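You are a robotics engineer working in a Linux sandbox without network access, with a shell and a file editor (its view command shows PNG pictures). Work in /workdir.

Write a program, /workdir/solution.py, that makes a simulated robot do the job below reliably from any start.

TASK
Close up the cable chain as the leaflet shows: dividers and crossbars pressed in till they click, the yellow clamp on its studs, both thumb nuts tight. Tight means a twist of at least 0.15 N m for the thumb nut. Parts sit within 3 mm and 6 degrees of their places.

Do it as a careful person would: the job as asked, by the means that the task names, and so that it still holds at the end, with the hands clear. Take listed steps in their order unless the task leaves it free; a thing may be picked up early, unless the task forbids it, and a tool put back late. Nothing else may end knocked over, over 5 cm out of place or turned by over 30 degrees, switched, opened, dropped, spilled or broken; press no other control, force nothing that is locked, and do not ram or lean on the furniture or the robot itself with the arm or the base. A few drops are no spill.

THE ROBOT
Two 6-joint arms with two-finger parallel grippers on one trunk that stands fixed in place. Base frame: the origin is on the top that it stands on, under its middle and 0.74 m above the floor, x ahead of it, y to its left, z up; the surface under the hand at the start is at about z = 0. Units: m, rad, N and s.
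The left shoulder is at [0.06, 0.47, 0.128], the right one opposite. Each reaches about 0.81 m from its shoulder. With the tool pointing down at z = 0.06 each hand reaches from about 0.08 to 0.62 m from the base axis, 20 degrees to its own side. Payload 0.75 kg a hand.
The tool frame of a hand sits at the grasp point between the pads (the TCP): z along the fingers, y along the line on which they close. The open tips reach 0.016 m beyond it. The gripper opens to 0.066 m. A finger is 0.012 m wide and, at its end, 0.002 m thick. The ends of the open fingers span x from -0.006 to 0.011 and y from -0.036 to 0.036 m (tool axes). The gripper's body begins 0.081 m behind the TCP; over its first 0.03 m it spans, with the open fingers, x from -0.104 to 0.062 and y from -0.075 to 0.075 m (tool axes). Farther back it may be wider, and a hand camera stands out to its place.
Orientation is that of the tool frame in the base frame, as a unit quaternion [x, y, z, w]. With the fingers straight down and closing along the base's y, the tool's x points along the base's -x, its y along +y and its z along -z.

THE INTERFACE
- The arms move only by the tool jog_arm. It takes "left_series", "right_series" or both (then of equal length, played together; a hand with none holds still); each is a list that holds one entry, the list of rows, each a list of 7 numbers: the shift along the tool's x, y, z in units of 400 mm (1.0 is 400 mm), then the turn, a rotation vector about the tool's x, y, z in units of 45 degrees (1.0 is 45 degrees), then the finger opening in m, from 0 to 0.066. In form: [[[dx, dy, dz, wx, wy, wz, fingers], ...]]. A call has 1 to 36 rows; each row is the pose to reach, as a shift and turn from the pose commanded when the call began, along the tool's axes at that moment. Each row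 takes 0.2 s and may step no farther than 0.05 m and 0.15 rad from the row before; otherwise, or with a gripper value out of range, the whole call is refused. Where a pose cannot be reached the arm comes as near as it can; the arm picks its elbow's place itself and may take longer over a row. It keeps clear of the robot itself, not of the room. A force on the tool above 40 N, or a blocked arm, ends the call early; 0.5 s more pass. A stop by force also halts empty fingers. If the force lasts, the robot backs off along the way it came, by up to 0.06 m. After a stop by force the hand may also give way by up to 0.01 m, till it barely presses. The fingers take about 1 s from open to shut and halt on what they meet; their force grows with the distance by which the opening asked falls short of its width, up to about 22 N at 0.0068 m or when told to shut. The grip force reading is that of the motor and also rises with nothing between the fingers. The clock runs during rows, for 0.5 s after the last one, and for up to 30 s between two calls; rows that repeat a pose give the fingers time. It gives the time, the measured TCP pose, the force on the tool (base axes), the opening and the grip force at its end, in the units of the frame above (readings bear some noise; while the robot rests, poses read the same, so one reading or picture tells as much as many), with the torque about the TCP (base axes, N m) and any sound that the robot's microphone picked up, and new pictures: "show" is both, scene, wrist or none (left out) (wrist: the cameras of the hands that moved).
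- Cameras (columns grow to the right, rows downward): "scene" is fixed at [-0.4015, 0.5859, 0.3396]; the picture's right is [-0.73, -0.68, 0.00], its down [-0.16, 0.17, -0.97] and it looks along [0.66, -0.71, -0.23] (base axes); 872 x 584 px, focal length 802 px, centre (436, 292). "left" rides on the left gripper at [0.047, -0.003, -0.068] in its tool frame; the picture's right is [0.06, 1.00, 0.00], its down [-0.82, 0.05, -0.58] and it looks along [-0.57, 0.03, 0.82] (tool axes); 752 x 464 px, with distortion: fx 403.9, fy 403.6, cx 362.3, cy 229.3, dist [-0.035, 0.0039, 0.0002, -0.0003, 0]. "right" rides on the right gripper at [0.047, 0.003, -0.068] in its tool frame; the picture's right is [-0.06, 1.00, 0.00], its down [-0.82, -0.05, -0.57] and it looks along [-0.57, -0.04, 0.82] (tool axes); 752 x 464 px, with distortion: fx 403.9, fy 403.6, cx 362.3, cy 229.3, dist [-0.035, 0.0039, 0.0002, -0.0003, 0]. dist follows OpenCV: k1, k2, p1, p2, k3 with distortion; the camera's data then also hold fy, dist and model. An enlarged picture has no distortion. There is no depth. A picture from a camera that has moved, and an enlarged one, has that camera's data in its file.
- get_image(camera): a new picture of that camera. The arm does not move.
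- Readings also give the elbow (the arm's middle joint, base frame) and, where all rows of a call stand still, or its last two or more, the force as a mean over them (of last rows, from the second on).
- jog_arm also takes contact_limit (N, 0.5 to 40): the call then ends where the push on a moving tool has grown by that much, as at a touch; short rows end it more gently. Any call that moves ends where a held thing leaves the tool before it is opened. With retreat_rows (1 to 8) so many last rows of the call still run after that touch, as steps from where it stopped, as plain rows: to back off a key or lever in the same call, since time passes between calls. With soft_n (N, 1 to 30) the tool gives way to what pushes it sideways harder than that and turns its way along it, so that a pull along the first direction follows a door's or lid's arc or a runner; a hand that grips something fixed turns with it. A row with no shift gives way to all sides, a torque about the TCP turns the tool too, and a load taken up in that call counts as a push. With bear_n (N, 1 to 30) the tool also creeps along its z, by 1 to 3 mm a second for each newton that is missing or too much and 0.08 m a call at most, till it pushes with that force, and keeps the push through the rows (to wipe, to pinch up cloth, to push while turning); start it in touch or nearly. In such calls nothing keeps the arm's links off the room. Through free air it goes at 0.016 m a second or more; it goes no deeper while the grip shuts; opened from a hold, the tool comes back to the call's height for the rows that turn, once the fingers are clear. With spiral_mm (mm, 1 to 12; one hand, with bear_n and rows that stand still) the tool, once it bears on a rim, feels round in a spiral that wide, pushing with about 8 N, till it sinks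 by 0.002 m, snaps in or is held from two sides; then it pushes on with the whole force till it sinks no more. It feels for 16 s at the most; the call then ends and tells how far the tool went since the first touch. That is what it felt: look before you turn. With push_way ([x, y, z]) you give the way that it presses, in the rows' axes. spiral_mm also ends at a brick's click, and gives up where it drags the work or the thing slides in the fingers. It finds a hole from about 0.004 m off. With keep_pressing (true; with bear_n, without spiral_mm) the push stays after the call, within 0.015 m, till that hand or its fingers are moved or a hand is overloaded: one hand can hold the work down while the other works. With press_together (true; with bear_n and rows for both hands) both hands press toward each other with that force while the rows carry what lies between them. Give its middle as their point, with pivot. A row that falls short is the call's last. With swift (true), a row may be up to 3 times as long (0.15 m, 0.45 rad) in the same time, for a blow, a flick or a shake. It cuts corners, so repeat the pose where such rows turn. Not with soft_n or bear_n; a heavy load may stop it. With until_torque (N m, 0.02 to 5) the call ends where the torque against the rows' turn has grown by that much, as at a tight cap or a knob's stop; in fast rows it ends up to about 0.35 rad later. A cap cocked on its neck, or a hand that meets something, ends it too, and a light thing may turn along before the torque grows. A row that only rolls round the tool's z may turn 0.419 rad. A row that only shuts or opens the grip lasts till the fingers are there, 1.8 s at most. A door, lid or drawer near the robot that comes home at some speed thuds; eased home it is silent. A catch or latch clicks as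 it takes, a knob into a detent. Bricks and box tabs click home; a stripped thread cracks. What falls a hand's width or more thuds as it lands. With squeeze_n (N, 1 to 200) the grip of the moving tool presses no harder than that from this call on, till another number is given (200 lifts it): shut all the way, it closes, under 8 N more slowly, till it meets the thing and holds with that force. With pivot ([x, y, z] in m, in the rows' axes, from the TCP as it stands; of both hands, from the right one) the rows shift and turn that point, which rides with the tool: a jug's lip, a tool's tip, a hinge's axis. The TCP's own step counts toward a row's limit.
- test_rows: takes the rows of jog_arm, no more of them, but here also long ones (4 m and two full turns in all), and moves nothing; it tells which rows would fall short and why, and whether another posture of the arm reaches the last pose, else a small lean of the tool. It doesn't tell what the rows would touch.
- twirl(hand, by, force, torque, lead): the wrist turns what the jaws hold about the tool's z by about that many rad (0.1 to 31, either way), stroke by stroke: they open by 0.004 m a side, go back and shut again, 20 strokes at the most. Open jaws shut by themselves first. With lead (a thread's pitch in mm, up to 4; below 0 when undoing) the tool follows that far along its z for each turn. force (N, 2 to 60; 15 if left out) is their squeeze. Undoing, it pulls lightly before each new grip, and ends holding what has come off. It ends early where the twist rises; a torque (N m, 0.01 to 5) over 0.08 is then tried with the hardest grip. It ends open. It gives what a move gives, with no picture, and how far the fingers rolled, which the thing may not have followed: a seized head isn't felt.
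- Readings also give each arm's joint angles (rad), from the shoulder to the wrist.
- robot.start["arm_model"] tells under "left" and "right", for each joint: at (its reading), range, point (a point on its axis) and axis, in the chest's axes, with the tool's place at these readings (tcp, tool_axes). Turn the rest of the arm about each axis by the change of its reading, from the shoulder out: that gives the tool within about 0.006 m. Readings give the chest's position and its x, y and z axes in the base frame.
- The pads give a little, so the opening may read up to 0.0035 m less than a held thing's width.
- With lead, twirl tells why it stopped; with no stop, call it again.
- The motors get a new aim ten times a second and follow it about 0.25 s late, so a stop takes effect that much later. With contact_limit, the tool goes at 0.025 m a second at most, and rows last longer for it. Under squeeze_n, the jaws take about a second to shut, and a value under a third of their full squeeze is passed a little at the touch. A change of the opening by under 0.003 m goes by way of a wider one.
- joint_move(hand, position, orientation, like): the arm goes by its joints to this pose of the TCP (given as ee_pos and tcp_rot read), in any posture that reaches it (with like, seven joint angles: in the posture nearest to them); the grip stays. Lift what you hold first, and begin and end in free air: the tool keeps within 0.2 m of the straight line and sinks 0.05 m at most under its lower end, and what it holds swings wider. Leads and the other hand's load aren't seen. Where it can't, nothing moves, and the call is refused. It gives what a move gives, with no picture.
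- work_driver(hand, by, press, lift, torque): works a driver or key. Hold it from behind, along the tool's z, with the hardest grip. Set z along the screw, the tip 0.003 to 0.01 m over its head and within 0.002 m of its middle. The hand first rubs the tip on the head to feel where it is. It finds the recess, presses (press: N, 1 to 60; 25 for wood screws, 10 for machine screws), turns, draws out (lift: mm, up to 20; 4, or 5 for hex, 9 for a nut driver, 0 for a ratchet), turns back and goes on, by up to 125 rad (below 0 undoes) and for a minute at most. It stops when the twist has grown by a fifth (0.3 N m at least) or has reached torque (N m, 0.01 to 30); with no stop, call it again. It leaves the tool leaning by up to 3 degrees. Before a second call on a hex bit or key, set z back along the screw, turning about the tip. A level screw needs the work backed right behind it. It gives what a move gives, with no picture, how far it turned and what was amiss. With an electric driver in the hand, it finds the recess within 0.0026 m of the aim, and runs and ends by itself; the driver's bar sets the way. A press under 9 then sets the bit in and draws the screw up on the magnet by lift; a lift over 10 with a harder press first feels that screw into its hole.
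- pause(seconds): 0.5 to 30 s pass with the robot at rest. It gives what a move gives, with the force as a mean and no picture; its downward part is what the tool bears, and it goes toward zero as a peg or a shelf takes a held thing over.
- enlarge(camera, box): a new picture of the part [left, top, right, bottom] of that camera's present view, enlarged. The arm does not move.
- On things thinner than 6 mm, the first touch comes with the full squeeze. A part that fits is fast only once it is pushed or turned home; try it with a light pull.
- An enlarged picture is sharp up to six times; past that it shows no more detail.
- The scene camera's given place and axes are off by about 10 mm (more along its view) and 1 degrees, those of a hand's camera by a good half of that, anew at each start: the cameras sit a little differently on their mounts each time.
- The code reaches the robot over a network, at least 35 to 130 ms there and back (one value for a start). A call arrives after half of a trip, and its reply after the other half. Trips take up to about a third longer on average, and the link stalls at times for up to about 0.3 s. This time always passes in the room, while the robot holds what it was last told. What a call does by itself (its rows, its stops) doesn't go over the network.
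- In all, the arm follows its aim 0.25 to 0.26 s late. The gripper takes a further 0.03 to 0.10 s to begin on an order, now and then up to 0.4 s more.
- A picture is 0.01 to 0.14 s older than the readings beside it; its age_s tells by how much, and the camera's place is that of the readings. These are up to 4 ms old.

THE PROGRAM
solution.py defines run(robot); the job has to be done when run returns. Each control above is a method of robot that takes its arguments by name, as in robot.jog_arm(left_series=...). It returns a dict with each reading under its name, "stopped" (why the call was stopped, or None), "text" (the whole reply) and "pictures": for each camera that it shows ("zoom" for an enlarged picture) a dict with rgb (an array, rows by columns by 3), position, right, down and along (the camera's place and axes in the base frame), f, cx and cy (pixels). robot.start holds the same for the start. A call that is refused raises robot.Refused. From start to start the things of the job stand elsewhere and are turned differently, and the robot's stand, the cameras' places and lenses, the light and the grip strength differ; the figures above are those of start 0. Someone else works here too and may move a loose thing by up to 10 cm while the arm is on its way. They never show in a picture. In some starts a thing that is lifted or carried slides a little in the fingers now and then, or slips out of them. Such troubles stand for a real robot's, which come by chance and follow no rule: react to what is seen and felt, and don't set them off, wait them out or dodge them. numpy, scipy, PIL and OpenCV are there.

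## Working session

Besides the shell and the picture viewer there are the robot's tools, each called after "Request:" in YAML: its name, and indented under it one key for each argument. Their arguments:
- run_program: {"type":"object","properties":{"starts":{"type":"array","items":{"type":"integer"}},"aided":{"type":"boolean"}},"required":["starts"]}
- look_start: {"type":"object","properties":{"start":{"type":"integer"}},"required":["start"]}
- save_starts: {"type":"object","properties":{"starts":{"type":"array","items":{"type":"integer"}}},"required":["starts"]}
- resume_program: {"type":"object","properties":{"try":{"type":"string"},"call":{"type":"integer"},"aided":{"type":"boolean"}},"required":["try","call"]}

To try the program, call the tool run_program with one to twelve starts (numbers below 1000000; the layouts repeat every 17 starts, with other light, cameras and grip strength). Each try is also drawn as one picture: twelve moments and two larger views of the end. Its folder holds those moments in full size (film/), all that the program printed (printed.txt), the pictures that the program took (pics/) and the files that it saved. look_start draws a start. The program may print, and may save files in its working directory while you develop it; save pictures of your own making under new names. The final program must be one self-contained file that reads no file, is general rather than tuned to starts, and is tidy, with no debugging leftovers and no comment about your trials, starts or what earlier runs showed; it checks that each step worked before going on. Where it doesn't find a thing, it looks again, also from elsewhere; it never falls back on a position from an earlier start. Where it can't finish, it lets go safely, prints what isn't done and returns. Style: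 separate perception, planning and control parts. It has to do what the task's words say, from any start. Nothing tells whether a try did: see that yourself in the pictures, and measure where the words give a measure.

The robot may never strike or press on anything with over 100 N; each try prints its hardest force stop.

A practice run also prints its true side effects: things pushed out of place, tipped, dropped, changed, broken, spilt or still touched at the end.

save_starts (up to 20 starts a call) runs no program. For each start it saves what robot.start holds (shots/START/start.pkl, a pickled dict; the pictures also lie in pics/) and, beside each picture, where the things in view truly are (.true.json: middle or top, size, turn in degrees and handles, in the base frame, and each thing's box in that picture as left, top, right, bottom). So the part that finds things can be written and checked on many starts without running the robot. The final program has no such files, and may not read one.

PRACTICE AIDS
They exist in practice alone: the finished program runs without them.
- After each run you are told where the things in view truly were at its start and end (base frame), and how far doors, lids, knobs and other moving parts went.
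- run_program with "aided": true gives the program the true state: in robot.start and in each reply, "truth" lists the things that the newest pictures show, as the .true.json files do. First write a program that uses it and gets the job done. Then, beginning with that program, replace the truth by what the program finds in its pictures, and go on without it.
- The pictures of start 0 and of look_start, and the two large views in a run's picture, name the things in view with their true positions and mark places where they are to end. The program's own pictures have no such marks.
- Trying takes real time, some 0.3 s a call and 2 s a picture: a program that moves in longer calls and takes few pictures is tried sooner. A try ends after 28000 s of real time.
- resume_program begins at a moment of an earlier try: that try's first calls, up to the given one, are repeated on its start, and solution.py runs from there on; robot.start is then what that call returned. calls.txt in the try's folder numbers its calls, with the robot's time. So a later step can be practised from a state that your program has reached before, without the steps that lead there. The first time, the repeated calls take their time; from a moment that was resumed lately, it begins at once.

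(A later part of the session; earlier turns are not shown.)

```bash
cd /workdir/dev; cat src/a_head.py src/b_solid.py src/c_models.py
```

```text
"""Close up a cable chain: dividers, crossbars, hose clamp and thumb nuts.

The arms are soft and read their own pose only roughly, so every precise move is steered by the
hand cameras: solid models of the parts are fitted to the edges in a picture, and the hand is
moved by the difference between where a part is and where it belongs.
"""
import functools
import itertools

import cv2
import numpy as np
from scipy.spatial.transform import Rotation

MM = 0.001


class Mishap(Exception):
    """A step did not go as planned."""


# ======================================================================================
# Geometry: poses are 4 x 4 matrices
# ======================================================================================

def pose(position=(0, 0, 0), rotvec=(0, 0, 0)):
    t = np.eye(4)
    t[:3, :3] = Rotation.from_rotvec(rotvec).as_matrix()
    t[:3, 3] = position
    return t


def shift(x=0.0, y=0.0, z=0.0):
    return pose((x, y, z))


def turn(x=0.0, y=0.0, z=0.0):
    """A turn by a rotation vector in degrees."""
    return pose(rotvec=np.radians([x, y, z]))


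def inverse(t):
    back = np.eye(4)
    back[:3, :3] = t[:3, :3].T
    back[:3, 3] = -t[:3, :3].T @ t[:3, 3]
    return back


def carry(t, points):
    return np.asarray(points) @ t[:3, :3].T + t[:3, 3]


def rotvec_of(t):
    return Rotation.from_matrix(t[:3, :3]).as_rotvec()


def twist_of(t):
    return np.r_[t[:3, 3], rotvec_of(t)]


def apart(a, b):
    """Distance and angle in degrees between two poses."""
    between = inverse(a) @ b
    return np.linalg.norm(between[:3, 3]), np.degrees(np.linalg.norm(rotvec_of(between)))


def heading(t):
    """Direction in degrees of a pose's x axis, seen from above."""
    return np.degrees(np.arctan2(t[1, 0], t[0, 0]))


def wrap(angle, period=360.0):
    return (angle + period / 2) % period - period / 2


def unit(v):
    return v / np.maximum(np.linalg.norm(v, axis=-1, keepdims=True), 1e-12)


# ======================================================================================
# Solid models
# ======================================================================================

# Typical colours of the materials; every picture gets its own gain and colour cast on top.
COLOURS = {
    'table': (115, 135, 115), 'shade': (52, 60, 52), 'plate': (58, 56, 58), 'grey': (160, 154, 158),
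    'floor': (115, 110, 114), 'hole': (28, 28, 28), 'red': (150, 28, 28),
    'green': (48, 130, 80), 'blue': (45, 78, 140), 'brass': (160, 115, 25),
    'yellow': (195, 155, 38), 'steel': (155, 148, 146), 'stud': (120, 110, 100),
    'pin': (95, 88, 84), 'rack': (175, 165, 150), 'orange': (180, 92, 35),
    'finger': (26, 25, 22), 'nut': (58, 55, 55), 'bore': (70, 50, 6),
    'unknown': (100, 100, 100),
}
MATERIAL = {name: index for index, name in enumerate(COLOURS)}


class Solid:
    """A convex body between two matching rings of corners, given in mm."""

    def __init__(self, material, ring_a, ring_b, smooth=False):
        self.material = MATERIAL[material]
        self.corners = np.vstack([ring_a, ring_b]) * MM
        count = len(ring_a)
        ring = np.arange(count)
        after = (ring + 1) % count
        faces = [[i, j, j + count, i + count] for i, j in zip(ring, after)] + [ring, ring + count]
        middle = self.corners.mean(0)
        self.normals, self.offsets = np.zeros((count + 2, 3)), np.zeros(count + 2)
        for k, face in enumerate(faces):
            points = self.corners[face]
            centre = points.mean(0)
            normal = unit(np.cross(points - centre, np.roll(points, -1, 0) - centre).sum(0))
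            self.normals[k] = normal * np.sign(normal @ (centre - middle))
            self.offsets[k] = self.normals[k] @ centre
        self.ends = self.corners[np.vstack([np.c_[ring, after], np.c_[ring, after] + count,
                                            np.c_[after, after + count]])]
        self.sides = np.vstack([np.c_[ring, np.full(count, count)],
                                np.c_[ring, np.full(count, count + 1)], np.c_[ring, after]])
        self.sharp = np.r_[np.ones(2 * count, bool), np.full(count, not smooth)]

    def surface(self, spacing):
        """Points spread over the sides and the two ends."""
        def between(a, b):
            return np.linspace(a, b, 2 + int(np.linalg.norm(a - b, axis=-1).max() / spacing))

        first, last = np.split(self.corners, 2)
        rings = [*between(first, last), *(ring for end in (first, last)
                                          for ring in between(end, end.mean(0))[1:-1])]
        return np.vstack([between(a, b)[:-1] for ring in rings
                          for a, b in zip(ring, np.roll(ring, 1, 0))])


def prism(material, outline, axis, low, high, smooth=False):
    outline = np.asarray(outline, float)
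    return Solid(material, np.insert(outline, axis, low, 1), np.insert(outline, axis, high, 1),
                 smooth)


def box(material, x, y, z):
    return prism(material, [(x[0], y[0]), (x[1], y[0]), (x[1], y[1]), (x[0], y[1])], 2, *z)


def rod(material, centre, radius, axis, low, high, corners=20):
    angles = np.arange(corners) * 2 * np.pi / corners
    outline = centre + radius * np.c_[np.cos(angles), np.sin(angles)]
    return prism(material, outline, axis, low, high, smooth=True)


def around(centre, size):
    return centre - size / 2, centre + size / 2


class Model:
    """A rigid thing made of solids."""

    def __init__(self, solids):
        self.solids = solids
        self.ends = np.vstack([s.ends for s in solids])
        self.sharp = np.concatenate([s.sharp for s in solids])
        self.owner = np.concatenate([np.full(len(s.ends), k) for k, s in enumerate(solids)])
        self.side_normals = np.vstack([s.normals[s.sides] for s in solids])
        self.corners = np.vstack([s.corners for s in solids])
        self.first_corner = np.cumsum([0] + [len(s.corners) for s in solids[:-1]])
        self.normals = np.vstack([s.normals for s in solids])
        self.offsets = np.concatenate([s.offsets for s in solids])
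        self.first_face = np.cumsum([0] + [len(s.offsets) for s in solids[:-1]])
        self.low, self.high = self.corners.min(0), self.corners.max(0)

    def distance(self, points, enough):
        """How near the points come to the model, up to `enough`; negative if one is inside."""
        near = points[np.all((points > self.low - enough) & (points < self.high + enough), 1)]
        if not len(near):
            return enough
        beyond = self.normals @ near.T - self.offsets[:, None]
        return min(enough, np.maximum.reduceat(beyond, self.first_face).min())


# The station is the chain with its hoses and end plate, and the rack in front of it. Its frame
# lies on the table under the middle of the chain, x across the chain and y along it. Sizes: mm.
PITCH = 60
OPEN_LINKS = (90, 30, -30, -90, -150)
CLOSED_LINK = 150
SLOTS = [(x, y) for y in (90, -30, -150) for x in (17, -17)]
RACK_X = -150
RACK_TOP = 11
RACK_PLACES = (110, 66, 22, -22, -66, -110)
STUDS = [(-58, -215), (58, -215)]
STUD_TOP = 48
WALL_TOP = 54


def link_solids(y):
    solids = [box('floor', (-50, 50), around(y, 30), (2, 8))]
    for s in (-1, 1):
        side = [(-19.5, 0), (19.5, 0), (29.8, 14.4), (29.8, 39.6), (25.2, 46), (-25.2, 46),
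                (-29.8, 39.6), (-29.8, 14.4)]
        solids.append(prism('plate', np.add(side, (y, 0)), 0, s * 50, s * 57))
        for t in (-1, 1):
            tooth = np.array([(7.5, 46), (25.2, 46), (19.5, 54), (8.5, 54), (7.5, 53)]) * (t, 1)
            solids.append(prism('plate', tooth + (y, 0), 0, s * 50, s * 57))
        solids.append(rod('plate', (y - PITCH / 2, 25), 21, 0, s * 57, s * 58.8))
        solids.append(rod('pin', (y - PITCH / 2, 25), 6, 0, s * 58.8, s * 60, 12))
    return solids


def station_model():
    solids = [solid for y in (CLOSED_LINK, *OPEN_LINKS) for solid in link_solids(y)]
    solids += [box('hole', around(x, 5.1), around(y, 15), (7, 8.01)) for x, y in SLOTS]
    solids += [box('stud', around(RACK_X, 15), around(y, 5.1), (RACK_TOP - 1, RACK_TOP + 0.01))
               for y in RACK_PLACES]
    for colour, x in (('blue', -34), ('green', 0), ('red', 34)):
        solids.append(rod(colour, (x, 16), 8, 1, -250, 200))
        for y, s in ((200, 1), (-250, -1)):
            solids.append(rod('brass', (x, 16), 8.8, 1, y, y + s * 12))
            solids.append(rod('brass', (x, 16), 6.3, 1, y + s * 12, y + s * 24))
    for s, stud in zip((-1, 1), STUDS):
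        solids += [rod('stud', stud, 3, 2, 15.6, 47.6, 12),
                   box('steel', (s * 57, s * 74.5), around(CLOSED_LINK, 29), (0, 4.4)),
                   box('steel', (s * 50.3, s * 56.5), (-200, -181), (3, 39.7)),
                   box('grey', (s * 49, s * 57), around(CLOSED_LINK, 14.2), (46, 53.6))]
    return Model(solids + [
        box('grey', (-49, 49), around(CLOSED_LINK, 21.8), (46.4, 53.6)),
        box('yellow', (-72, 72), around(-215, 24), (3, 15.6)),
        box('steel', (-75, 75), (-262, -181), (0, 3)),
        box('rack', around(RACK_X, 34), (-125, 125), (3, RACK_TOP)),
        box('rack', around(RACK_X, 34), (-139, 139), (0, 3)),
        box('shade', (-50, 50), (-181, 165), (-1, 0.05))])


def fingers_model(gap):
    """Both fingers in the hand's frame at an opening in m."""
    half, solids = gap / 2 / MM, []
    for s in (-1, 1):
        tip = [(-2.55, 0, 16), (7.55, 0, 16), (7.55, 1.5, 16), (-2.55, 1.5, 16)]
        root = [(-22.9, 5.66, -40), (18.3, 5.66, -40), (18.3, 27.1, -40), (-22.9, 27.1, -40)]
        solids.append(Solid('finger', *(np.add(ring, (0, half, 0)) * (1, s, 1)
                                        for ring in (tip, root))))
        solids.append(box('unknown', (-30, 22), (s * (half + 5), s * (half + 60)), (-47, -37)))
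    return Model(solids)


STATION = station_model()
FINGERTIP = np.array([2.5, 0, 16]) * MM

# Each loose part has its frame in its middle, with z up when it is fitted.
DIVIDER = Model([
    prism('orange', [(-13, -15), (13, -15), (13, 19), (10, 22), (-10, 22), (-13, 19)], 1, -2, 2),
    box('orange', (-7, 7), (-2, 2), (-22, -15))])
CROSSBAR = Model([box('grey', (-10.9, 10.9), (-49, 49), (-3.7, 3.7)),
                  box('grey', (-7.1, 7.1), (49, 57), (-3.8, 3.8)),
                  box('grey', (-7.1, 7.1), (-57, -49), (-3.8, 3.8))])
CLAMP = Model([box('yellow', (-12, 12), (-72, 72), (0, 9))]
              + [box('yellow', (-12, 12), y, (-9, 0))
                 for y in ((-72, -42.4), (-25.6, -8.4), (8.4, 25.6), (42.4, 72))]
              + [rod('bore', (0, y), 3.55, 2, 8, 9.01, 16) for y in (-58, 58)])
NUT = Model([rod('nut', (0, 0), 12.05, 2, -3, 8, 12), rod('brass', (0, 0), 9.1, 2, -8, -3, 12),
             rod('hole', (0, 0), 3.3, 2, 7, 8.01, 12)])


# The leaflet is a folded card with its frame in the middle of its front foot.
LEAFLET = Model([prism('unknown', [(0, 0), (193, 0), (128, 265)], 1, -210, 210)])

# The fixed parts of the robot, in the base frame.
ROBOT = Model([rod('unknown', (0, 0), 47, 2, 0, 45, 12), rod('unknown', (0, 0), 36, 2, 0, 100, 12),
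               prism('unknown', [(-20, 90), (20, 90), (-130, 500), (-170, 500)], 1, -20, 20)]
              + [rod('unknown', (60, y), radius, 2, 0, top, 12) for y in (-470, 470)
                 for radius, top in ((108, 15), (68, 190))])
```

```bash
cd /workdir/dev; cat src/d_vision.py src/f_find.py
```

```text
# ======================================================================================
# Perception: cameras, ray casting and fitting models to pictures
# ======================================================================================

PALETTE = np.log(np.array(list(COLOURS.values()), float) + 12)
LUMINANCE = np.ones(3) / 3
SHADOWLESS = np.eye(3) - 0.5 * LUMINANCE    # halves what lightness adds to a colour's logarithm


class Picture:
    """One picture with its lens and the pose that its camera is said to have."""

    def __init__(self, data):
        self.rgb = np.asarray(data['rgb']).astype(np.float32)
        self.height, self.width = self.rgb.shape[:2]
        self.focal = np.array([data['f'], data.get('fy', data['f'])], float)
        self.centre = np.array([data['cx'], data['cy']], float) - 0.5
        self.k1, self.k2, self.p1, self.p2, self.k3 = data.get('dist', np.zeros(5))
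        axes = np.column_stack([data['right'], data['down'], data['along']])
        self.stated = pose(data['position'], Rotation.from_matrix(axes).as_rotvec())
        self.soft = cv2.GaussianBlur(self.rgb, (0, 0), 0.7)

    def _distort(self, xy):
        x, y = xy[..., 0], xy[..., 1]
        r2 = np.minimum(x * x + y * y, 2.5)
        radial = 1 + r2 * (self.k1 + r2 * (self.k2 + r2 * self.k3))
        return np.stack([x * radial + 2 * self.p1 * x * y + self.p2 * (r2 + 2 * x * x),
                         y * radial + 2 * self.p2 * x * y + self.p1 * (r2 + 2 * y * y)], -1)

    def project(self, points):
        xy = points[..., :2] / np.maximum(points[..., 2:], 0.005)
        return self._distort(xy) * self.focal + self.centre

    def rays(self, pixels):
        """Directions with unit depth through the given pixels."""
        seen = (np.asarray(pixels, float) - self.centre) / self.focal
        xy = seen.copy()
        for _ in range(4):
            xy += seen - self._distort(xy)
        return np.concatenate([xy, np.ones_like(xy[..., :1])], -1)

    def holds(self, pixels, margin=0):
        return np.all((pixels >= margin)
                      & (pixels <= np.array([self.width, self.height]) - 1 - margin), -1)

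    def colours(self, pixels, image=None):
        """Interpolated colours at an array (n, m, 2) of pixel positions."""
        return cv2.remap(self.soft if image is None else image, pixels.astype(np.float32), None,
                         cv2.INTER_LINEAR, borderMode=cv2.BORDER_REPLICATE)


class Hits:
    """What rays meet first among things, given as pairs of model and pose in the camera frame.

    `ground` is a pose in the camera frame whose x-y plane is the table top.
    """

    def __init__(self, rays, things, ground):
        up = ground[:3, 2]
        slope = rays @ up
        self.depth = np.where(slope < -1e-3, ground[:3, 3] @ up / np.minimum(slope, -1e-3), 9.0)
        self.material = np.full(len(rays), MATERIAL['table'])
        self.normal = np.tile(up, (len(rays), 1))
        self.thing = np.full(len(rays), -1)
        self.solid = np.full(len(rays), -1)
        for index, (model, placed) in enumerate(things):
            self._cast(rays, index, model, placed)
        self.upward = self.normal @ up

    def _cast(self, rays, index, model, placed):
        eye = inverse(placed)[:3, 3]
        corners = carry(placed, model.corners)
        flat = corners[:, :2] / np.maximum(corners[:, 2:], 1e-4)
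        lows = np.minimum.reduceat(flat, model.first_corner)
        highs = np.maximum.reduceat(flat, model.first_corner)
        farthest = np.maximum.reduceat(corners[:, 2], model.first_corner)
        x, y = rays[:, 0].copy(), rays[:, 1].copy()
        local = rays @ placed[:3, :3]
        for k, solid in enumerate(model.solids):
            if farthest[k] < 0.005:
                continue
            near = np.flatnonzero((x >= lows[k, 0]) & (x <= highs[k, 0])
                                  & (y >= lows[k, 1]) & (y <= highs[k, 1]))
            if not len(near):
                continue
            slope = local[near] @ solid.normals.T
            slope[np.abs(slope) < 1e-12] = 1e-12
            reach = (solid.offsets - solid.normals @ eye) / slope
            entries = np.where(slope < 0, reach, -np.inf)
            entry = entries.max(1)
            hit = ((entry < np.where(slope > 0, reach, np.inf).min(1)) & (entry > 0)
                   & (entry < self.depth[near]))
            near = near[hit]
            self.depth[near] = entry[hit]
            self.material[near] = solid.material
            self.normal[near] = solid.normals[entries[hit].argmax(1)] @ placed[:3, :3].T
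            self.thing[near], self.solid[near] = index, k

    def expected(self):
        """Logarithm of the colour to expect: faces are darker the less they face the ceiling."""
        return PALETTE[self.material] + 0.55 * (np.clip(self.upward, 0, 1)[:, None] - 1)


class Outline:
    """Points on the visible edges of one thing, with the colours to expect on their two sides."""

    def __init__(self, picture, things, ground, which=0, spacing=5.0, clear=2.0):
        model, placed = things[which]
        edge, along = self._spread(picture, model, placed, spacing)
        direction = model.ends[edge, 1] - model.ends[edge, 0]
        points = model.ends[edge, 0] + along[:, None] * direction
        seen = carry(placed, points)
        pixels = picture.project(seen)
        tangent = unit(picture.project(carry(placed, points + 1e-4 * unit(direction))) - pixels)
        normals = tangent[:, ::-1] * [1, -1]
        offsets = np.array([-clear, -0.3, 0.3, clear])
        hits = Hits(picture.rays(pixels + offsets[:, None, None] * normals).reshape(-1, 3),
                    things, ground)
        material, depth = hits.material.reshape(4, -1), hits.depth.reshape(4, -1)
        colour = hits.expected().reshape(4, -1, 3)
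        own = ((hits.thing.reshape(4, -1) == which)
               & (hits.solid.reshape(4, -1) == model.owner[edge]))
        keep = ((own[1] | own[2]) & (np.minimum(depth[1], depth[2]) > seen[:, 2] - 3 * MM)
                & (material[0] == material[1]) & (material[2] == material[3])
                & (np.abs(colour[0] - colour[1]).max(1) < 0.25)
                & (np.abs(colour[2] - colour[3]).max(1) < 0.25)
                & (np.linalg.norm(np.exp(colour[1]) - np.exp(colour[2]), axis=1) > 17)
                & np.all(material != MATERIAL['unknown'], 0))
        for side in (1, 2):
            keep &= own[side] | (material[side] != MATERIAL['finger'])
        self.edge, self.along = edge[keep], along[keep]
        self.points, self.normals = points[keep], normals[keep]
        self.colours = colour[1:3, keep]
        self.crease = (own[1] & own[2])[keep]

    @staticmethod
    def _spread(picture, model, placed, spacing):
        """Edge numbers and fractions along them for points about `spacing` pixels apart."""
        eye = inverse(placed)[:3, 3]
        facing = np.einsum('esk,ek->es', model.side_normals, eye - model.ends[:, 0]) > 0
        edges = np.flatnonzero(np.where(model.sharp, facing.any(1), facing.sum(1) == 1))
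        ends = carry(placed, model.ends[edges])
        length = np.linalg.norm(ends[:, 1] - ends[:, 0], axis=1)
        probes = np.maximum(3, length / (0.4 * MM)).astype(int)
        edge = np.repeat(np.arange(len(edges)), probes)
        first = np.cumsum(probes) - probes
        along = (np.arange(len(edge)) - first[edge] + 0.5) / probes[edge]
        points = ends[edge, 0] + along[:, None] * (ends[edge, 1] - ends[edge, 0])
        pixels = picture.project(points)
        steps = np.r_[0, np.linalg.norm(np.diff(pixels, axis=0), axis=1)]
        steps[first] = steps[first + 1]
        usable = (points[:, 2] > 0.02) & picture.holds(pixels, 4)
        marks = np.floor(np.cumsum(steps * usable) / spacing)
        chosen = np.r_[False, np.diff(marks) > 0]
        return edges[edge[chosen]], along[chosen]

    def match(self, picture, placed, reach):
        """Look up to `reach` pixels across each edge for the colour step that it should make.

        Returns for each point the offsets of the likeliest steps, how well each one matches
        (0 to 1) and how crisp it is.
        """
        pixels = picture.project(carry(placed, self.points))
        offsets = np.arange(-reach - 3, reach + 3.1, 0.5)
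        line = pixels[:, None] + offsets[None, :, None] * self.normals[:, None]
        aside = 1.2 * (self.normals[:, ::-1] * [1, -1])[:, None]
        profile = (picture.colours(line - aside) + picture.colours(line)
                   + picture.colours(line + aside)) / 3
        logs = np.log(profile + 12)
        before, after = logs[:, 2:-10], logs[:, 10:-2]
        cast = np.median(np.r_[logs[:, :len(offsets) // 2 - 3].mean(1) - self.colours[0],
                               logs[:, len(offsets) // 2 + 4:].mean(1) - self.colours[1]], axis=0)
        wanted = (self.colours[1] - self.colours[0]) @ SHADOWLESS
        step = np.einsum('ntk,nk->nt', (after - before) @ SHADOWLESS,
                         wanted / np.square(wanted).sum(1, keepdims=True))
        step[self.crease] = np.abs(step[self.crease])
        misfit = 0.0
        for seen, colour in ((before, self.colours[0]), (after, self.colours[1])):
            error = seen - (colour + cast)[:, None]
            light = error @ LUMINANCE
            misfit += (light / 0.7) ** 2 + np.square((error - light[..., None]) / 0.45).sum(2)
        way = unit(profile[:, 10:-2] - profile[:, 2:-10])
        slope = np.einsum('ntk,ntk->nt', profile[:, 7:-5] - profile[:, 5:-7], way)
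        a, b, c = slope[:, :-2], slope[:, 1:-1], slope[:, 2:]
        distinct = np.linalg.norm(after - before, axis=2) > 0.15
        score = (np.clip(step, 0, 1) * np.exp(-misfit / 2) * distinct)[:, 1:-1]
        score *= (b >= a) & (b > c) & (b > 2.0) & (score > 0.06) & picture.holds(line[:, 7:-7], 2)
        places = offsets[7:-7] + np.clip(0.25 * (a - c) / np.minimum(a - 2 * b + c, -1e-6), -1, 1)
        best = np.argsort(-score, axis=1)[:, :1 + reach // 3]
        return (np.take_along_axis(values, best, 1)
                for values in (places, score, np.clip(b / 12, 0.1, 1)))

    def rates(self, picture, placed):
        """How far each point moves across its edge (pixels) with each change of the pose."""
        seen = carry(placed, self.points)
        across = self.normals * picture.focal / seen[:, 2:]
        pull = np.c_[across, -(across * seen[:, :2]).sum(1) / seen[:, 2]] @ placed[:3, :3]
        return np.c_[pull, np.cross(self.points, pull)]

    def shares(self):
        """Weights for the points by which all directions of the outline count alike."""
        spread = np.linalg.inv(self.normals.T @ self.normals + 10 * np.eye(2))
        rarity = np.einsum('nk,nk->n', self.normals @ spread, self.normals)
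        return rarity / rarity.sum()


class Fit:
    """The pose of a thing, and how well a picture bears it out.

    `support` is the share of its outline that was found, `count` the number of those points.
    """

    def __init__(self, placed, support=0.0, count=0, doubt=np.eye(6)):
        self.placed, self.support, self.count, self.doubt = placed, support, count, doubt


SCATTER = np.vstack([np.zeros(6), np.random.default_rng(0).standard_normal((47, 6))])


def settle(picture, outline, placed, guess, prior, reach):
    """Bring an outline onto the edges within `reach` pixels of it.

    Robust Gauss-Newton steps run from many scattered poses at once, and the best outcome wins.
    """
    places, score, crispness = outline.match(picture, placed, reach)
    weight = crispness * score / (score.max(1, keepdims=True) + 1e-9)
    rates = outline.rates(picture, placed)
    products = np.einsum('ni,nj->nij', rates, rates).reshape(-1, 36)
    strayed = twist_of(inverse(guess) @ placed)
    spread = np.linalg.inv(products.mean(0).reshape(6, 6) / (0.3 * reach) ** 2 + prior)
    steps = SCATTER[:1 if reach <= 3 else None] @ np.linalg.cholesky(spread).T
    for scale in np.geomspace(max(0.3 * reach, 1.5), 0.9, 8):
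        error = (steps @ rates.T)[..., None] - places
        trust = weight / np.square(scale + np.square(error) / scale)
        normal = (trust.sum(2) @ products).reshape(-1, 6, 6) + prior
        slope = (trust * error).sum(2) @ rates + (steps + strayed) @ prior
        steps -= np.linalg.solve(normal, slope[..., None])[..., 0]
    error = np.abs((steps @ rates.T)[..., None] - places)
    merit = (np.sqrt(score) * np.exp(-np.square(error) / 2)).max(2) @ outline.shares()
    surprise = ((steps + strayed) @ prior * (steps + strayed)).sum(1)
    best = np.argmax(merit - 0.05 * np.log1p(surprise / 4))
    agree = np.any((score > 0) & (error[best] < 1.0), 1)
    return Fit(placed @ pose(*np.split(steps[best], 2)), agree @ outline.shares(), agree.sum(),
               np.linalg.inv(normal[best]))


def fit_edges(picture, model, guess, slack, others=(), ground=None, reaches=(12, 6, 3),
              start=None, spacing=5.0):
    """Fit a model's pose in the camera frame to the edges in a picture.

    `slack` tells how far (m and rad, in the model's axes) the pose may lie from `guess`, as six
    numbers or as a covariance. Without `ground` the table is the model's own x-y plane.
    """
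    prior = np.linalg.inv(slack if np.ndim(slack) == 2 else np.diag(np.square(slack)))
    fit = Fit(guess if start is None else start)
    for reach in reaches:
        outline = Outline(picture, [(model, fit.placed), *others],
                          fit.placed if ground is None else ground, spacing=spacing)
        if len(outline.points) < 8:
            return Fit(guess)
        fit = settle(picture, outline, fit.placed, guess, prior, reach)
    return fit


# ======================================================================================
# Perception: the hand cameras, and finding things by their colours
# ======================================================================================

# A colour's warmth, greenness and lightness, taken from its logarithm and counted from the
# table's, hardly depend on light and camera. A tone is a range for each of the three.
TONE_AXES = np.array([[1, 0, -1], [-0.5, 1, -0.5], LUMINANCE]).T
TONES = {
    'table': ((-0.12, 0.1), (-0.05, 0.08), (-0.7, 0.4)),
    'grey': ((-0.05, 0.12), (-0.22, -0.06), (0.05, 1.0)),
    'dark': ((-0.06, 0.14), (-0.22, -0.06), (-1.6, -0.12)),
    'yellow': ((0.45, 3.0), (0.07, 1.0), (-0.9, 1.0)),
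    'orange': ((0.65, 3.0), (-0.33, 0.05), (-1.0, 0.3)),
    'red': ((0.6, 3.0), (-1.5, -0.35), (-1.4, 0.3)),
    'green': ((-1.0, -0.15), (0.2, 1.0), (-1.0, 0.4)),
    'blue': ((-2.0, -0.45), (-0.4, 0.05), (-1.2, 0.3)),
}

# A chart is a view of the table from straight above, with rows along x and columns along y.
CELL = 2.5 * MM
CHART = np.stack(np.meshgrid(np.arange(-0.5, 0.7, CELL), np.arange(-0.7, 0.7, CELL),
                             indexing='ij'), -1)


def has_tone(colours, tone, margin=0.0):
    low, high = np.transpose(TONES[tone])
    return cv2.inRange(colours, low - margin, high + margin) > 0


class Pattern:
    """How a thing looks from above: rectangles (mm) that should or should not have a tone.

    Each patch is a tone, a weight and its rectangles. A perfect match scores 1.
    """

    def __init__(self, height, yaws, patches):
        self.height, self.yaws, self.patches = height * MM, yaws, patches
        self.tones = {tone for tone, _, _ in patches}
        farthest = max(np.hypot(*np.abs(area).max(1)) for _, _, areas in patches for area in areas)
        self.radius = int(np.ceil(farthest * MM / CELL))

    def stencils(self, yaw):
        steps = np.arange(-self.radius, self.radius + 1) * CELL / MM
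        x, y = np.moveaxis(np.stack(np.meshgrid(steps, steps, indexing='ij'), -1)
                           @ turn(z=yaw)[:2, :2], -1, 0)
        stencils = {tone: np.zeros(x.shape, np.float32) for tone in self.tones}
        for tone, weight, areas in self.patches:
            inside = np.any([(x >= xs[0]) & (x <= xs[1]) & (y >= ys[0]) & (y <= ys[1])
                             for xs, ys in areas], 0)
            stencils[tone] += weight * inside / inside.sum()
        return stencils

    def search(self, charts, least, most=8):
        """Scores and poses on the table of the best matches in charts of each tone."""
        rows, columns = np.nonzero(np.any([chart != 0 for chart in charts.values()], 0))
        if not len(rows):
            return []
        window = np.s_[rows.min():rows.max() + 1, columns.min():columns.max() + 1]
        scores = np.array([sum(cv2.filter2D(charts[tone][window], -1, stencil,
                                            borderType=cv2.BORDER_CONSTANT)
                               for tone, stencil in self.stencils(yaw).items())
                           for yaw in self.yaws])
        best, places, matches = scores.max(0), CHART[window], []
        while best.max() > least and len(matches) < most:
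            cell = np.unravel_index(best.argmax(), best.shape)
            placed = shift(*places[cell]) @ turn(z=self.yaws[scores[:, cell[0], cell[1]].argmax()])
            matches.append((best[cell], placed))
            offsets = np.abs((places - places[cell]) @ placed[:2, :2])
            best[np.all(offsets < (0.018, self.radius * CELL), -1)] = -1
        return matches


def blob_pattern(tone, width, length, height, yaws):
    """The pattern of a plain rectangle that stands out from what is around it."""
    x, y = width / 2, length / 2
    rim = [((s * (x + 9) - 3, s * (x + 9) + 3), (-y, y)) for s in (-1, 1)]
    ends = [((-x, x), (s * (y + 9) - 4, s * (y + 9) + 4)) for s in (-1, 1)]
    return Pattern(height, yaws, [(tone, 0.65, [((2 - x, x - 2), (2 - y, y - 2))]),
                                  (tone, -0.25, rim), (tone, -0.1, ends)])


HOSES = (('blue', -34), ('green', 0), ('red', 34))
STATION_PATTERN = Pattern(20, range(-30, 31, 2), [
    *((tone, 0.2, [(around(x, 12), (-250, 200))]) for tone, x in HOSES),
    *((tone, -0.07, [(around(x, 12), y) for y in ((-310, -255), (205, 260))]) for tone, x in HOSES),
    ('yellow', 0.19, [(around(x, 12), y) for _, x in HOSES for y in ((-272, -252), (202, 222))])])
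LEAFLET_PATTERN = Pattern(0, range(-20, 21, 2), [
    ('table', 0.35, [((-20, -2), (-210, 210))]), ('table', -0.45, [((2, 40), (-208, 208))]),
    ('table', 0.2, [((0, 60), y) for y in ((-240, -213), (213, 240))])])


class Eye:
    """A hand's camera. `mount` is the hand's pose in the camera frame."""

    def __init__(self, arm):
        self.arm = arm
        stated = Picture(arm.robot.start['pictures'][arm.side]).stated
        self.mount = inverse(stated) @ arm.kinematics.forward(arm.joints)[0]

    def shoot(self):
        side = self.arm.side
        return View(self, Picture(self.arm.robot.get_image(camera=side)['pictures'][side]))

    def find_mount(self, views):
        """Measure the mount by the outline of the fingers. Tells whether they were recognised."""
        offsets = np.vstack([np.zeros(3), np.eye(3), -np.eye(3)]) * 7 * MM
        best = max((fit_edges(view.picture, fingers_model(view.gap), self.mount,
                              [8 * MM] * 3 + [0.006] * 3, reaches=(30, 12, 5, 3), spacing=3,
                              ground=self.mount @ shift(z=0.2) @ turn(x=180),
                              start=shift(*offset) @ self.mount)
                    for view in views for offset in offsets), key=lambda fit: fit.count)
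        if best.support > 0.5:
            self.mount = best.placed
        return best.support > 0.5


class View:
    """A hand camera's picture. Its poses are in the station's frame as that is known by now.

    `known` is a list of the things known to be there, as pairs of model and pose.
    """

    def __init__(self, eye, picture):
        self.eye, self.picture = eye, picture
        self.joints, self.gap = eye.arm.joints, eye.arm.gap

    @property
    def hand(self):
        return self.eye.arm.hand_at(self.joints)

    @property
    def ground(self):
        """The station's pose in the camera frame."""
        return self.eye.mount @ inverse(self.hand)

    def before_camera(self, known):
        ground = self.ground
        return ([(fingers_model(self.gap), self.eye.mount)]
                + [(model, ground @ placed) for model, placed in known])

    def fit(self, model, guess, slack, known, start=None, **options):
        """Fit a model to the picture, beginning at `start` or else at the guess."""
        ground = self.ground
        fit = fit_edges(self.picture, model, ground @ guess, slack, self.before_camera(known),
                        None if model is STATION else ground,
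                        start=None if start is None else ground @ start, **options)
        return Fit(inverse(ground) @ fit.placed, fit.support, fit.count, fit.doubt)


class Tones:
    """The tones seen in a view, beside those to be expected from what is known."""

    STEP = 2.0

    def __init__(self, view, known):
        picture, self.ground = view.picture, view.ground
        shape = (int(picture.height / self.STEP), int(picture.width / self.STEP))
        self.lens = np.eye(3)
        self.lens[:2] = np.c_[np.diag(picture.focal), picture.centre] / self.STEP
        rays = np.stack([*np.indices(shape)[::-1], np.ones(shape)], -1) @ np.linalg.inv(self.lens).T
        hits = Hits(rays.reshape(-1, 3), view.before_camera(known), self.ground)
        descent = rays @ self.ground[:3, 2]
        self.heights = inverse(self.ground)[2, 3] + descent * hits.depth.reshape(shape)
        blind = (((hits.thing == 0) | (hits.material == MATERIAL['unknown'])).reshape(shape)
                 | (descent > -0.42 * np.linalg.norm(rays, axis=-1)))
        self.clear = cv2.dilate(blind.astype(np.uint8), np.ones((5, 5))) == 0
        seen = np.log(picture.colours(picture.project(rays)) + 12) @ TONE_AXES
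        bare = seen[self.clear & (hits.thing == -1).reshape(shape)]
        table = PALETTE[MATERIAL['table']] @ TONE_AXES
        self.expected = (hits.expected() @ TONE_AXES - table).reshape(seen.shape)
        for spread in ((0.9, 0.11, 1.2), (0.15, 0.05, 0.6), (0.08, 0.04, 0.4)):
            alike = bare[np.all(np.abs(bare - table) < spread, 1)]
            table = np.median(alike, 0) if len(alike) > 50 else table
        self.seen = seen - table

    def chart(self, tone, height):
        """Where a tone shows at a height: 1 if nothing known explains it, -1 where it is plainly
        absent, and 0 where that cannot be told."""
        shown = has_tone(self.seen, tone)
        explained = has_tone(self.expected, tone, 0.06) & (self.heights > 0.5 * MM)
        votes = self.clear * (1.0 * (shown & ~explained) - (~shown & (self.heights < 0.012)))
        cells = np.array([[0, CELL, CHART[0, 0, 0]], [CELL, 0, CHART[0, 0, 1]],
                          [0, 0, height], [0, 0, 1]])
        return cv2.warpPerspective(votes.astype(np.float32), self.lens @ self.ground[:3] @ cells,
                                   CHART.shape[1::-1], flags=cv2.INTER_LINEAR | cv2.WARP_INVERSE_MAP)

    def charts(self, pattern, raised=0.0):
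        return {tone: self.chart(tone, pattern.height + raised) for tone in pattern.tones}
```

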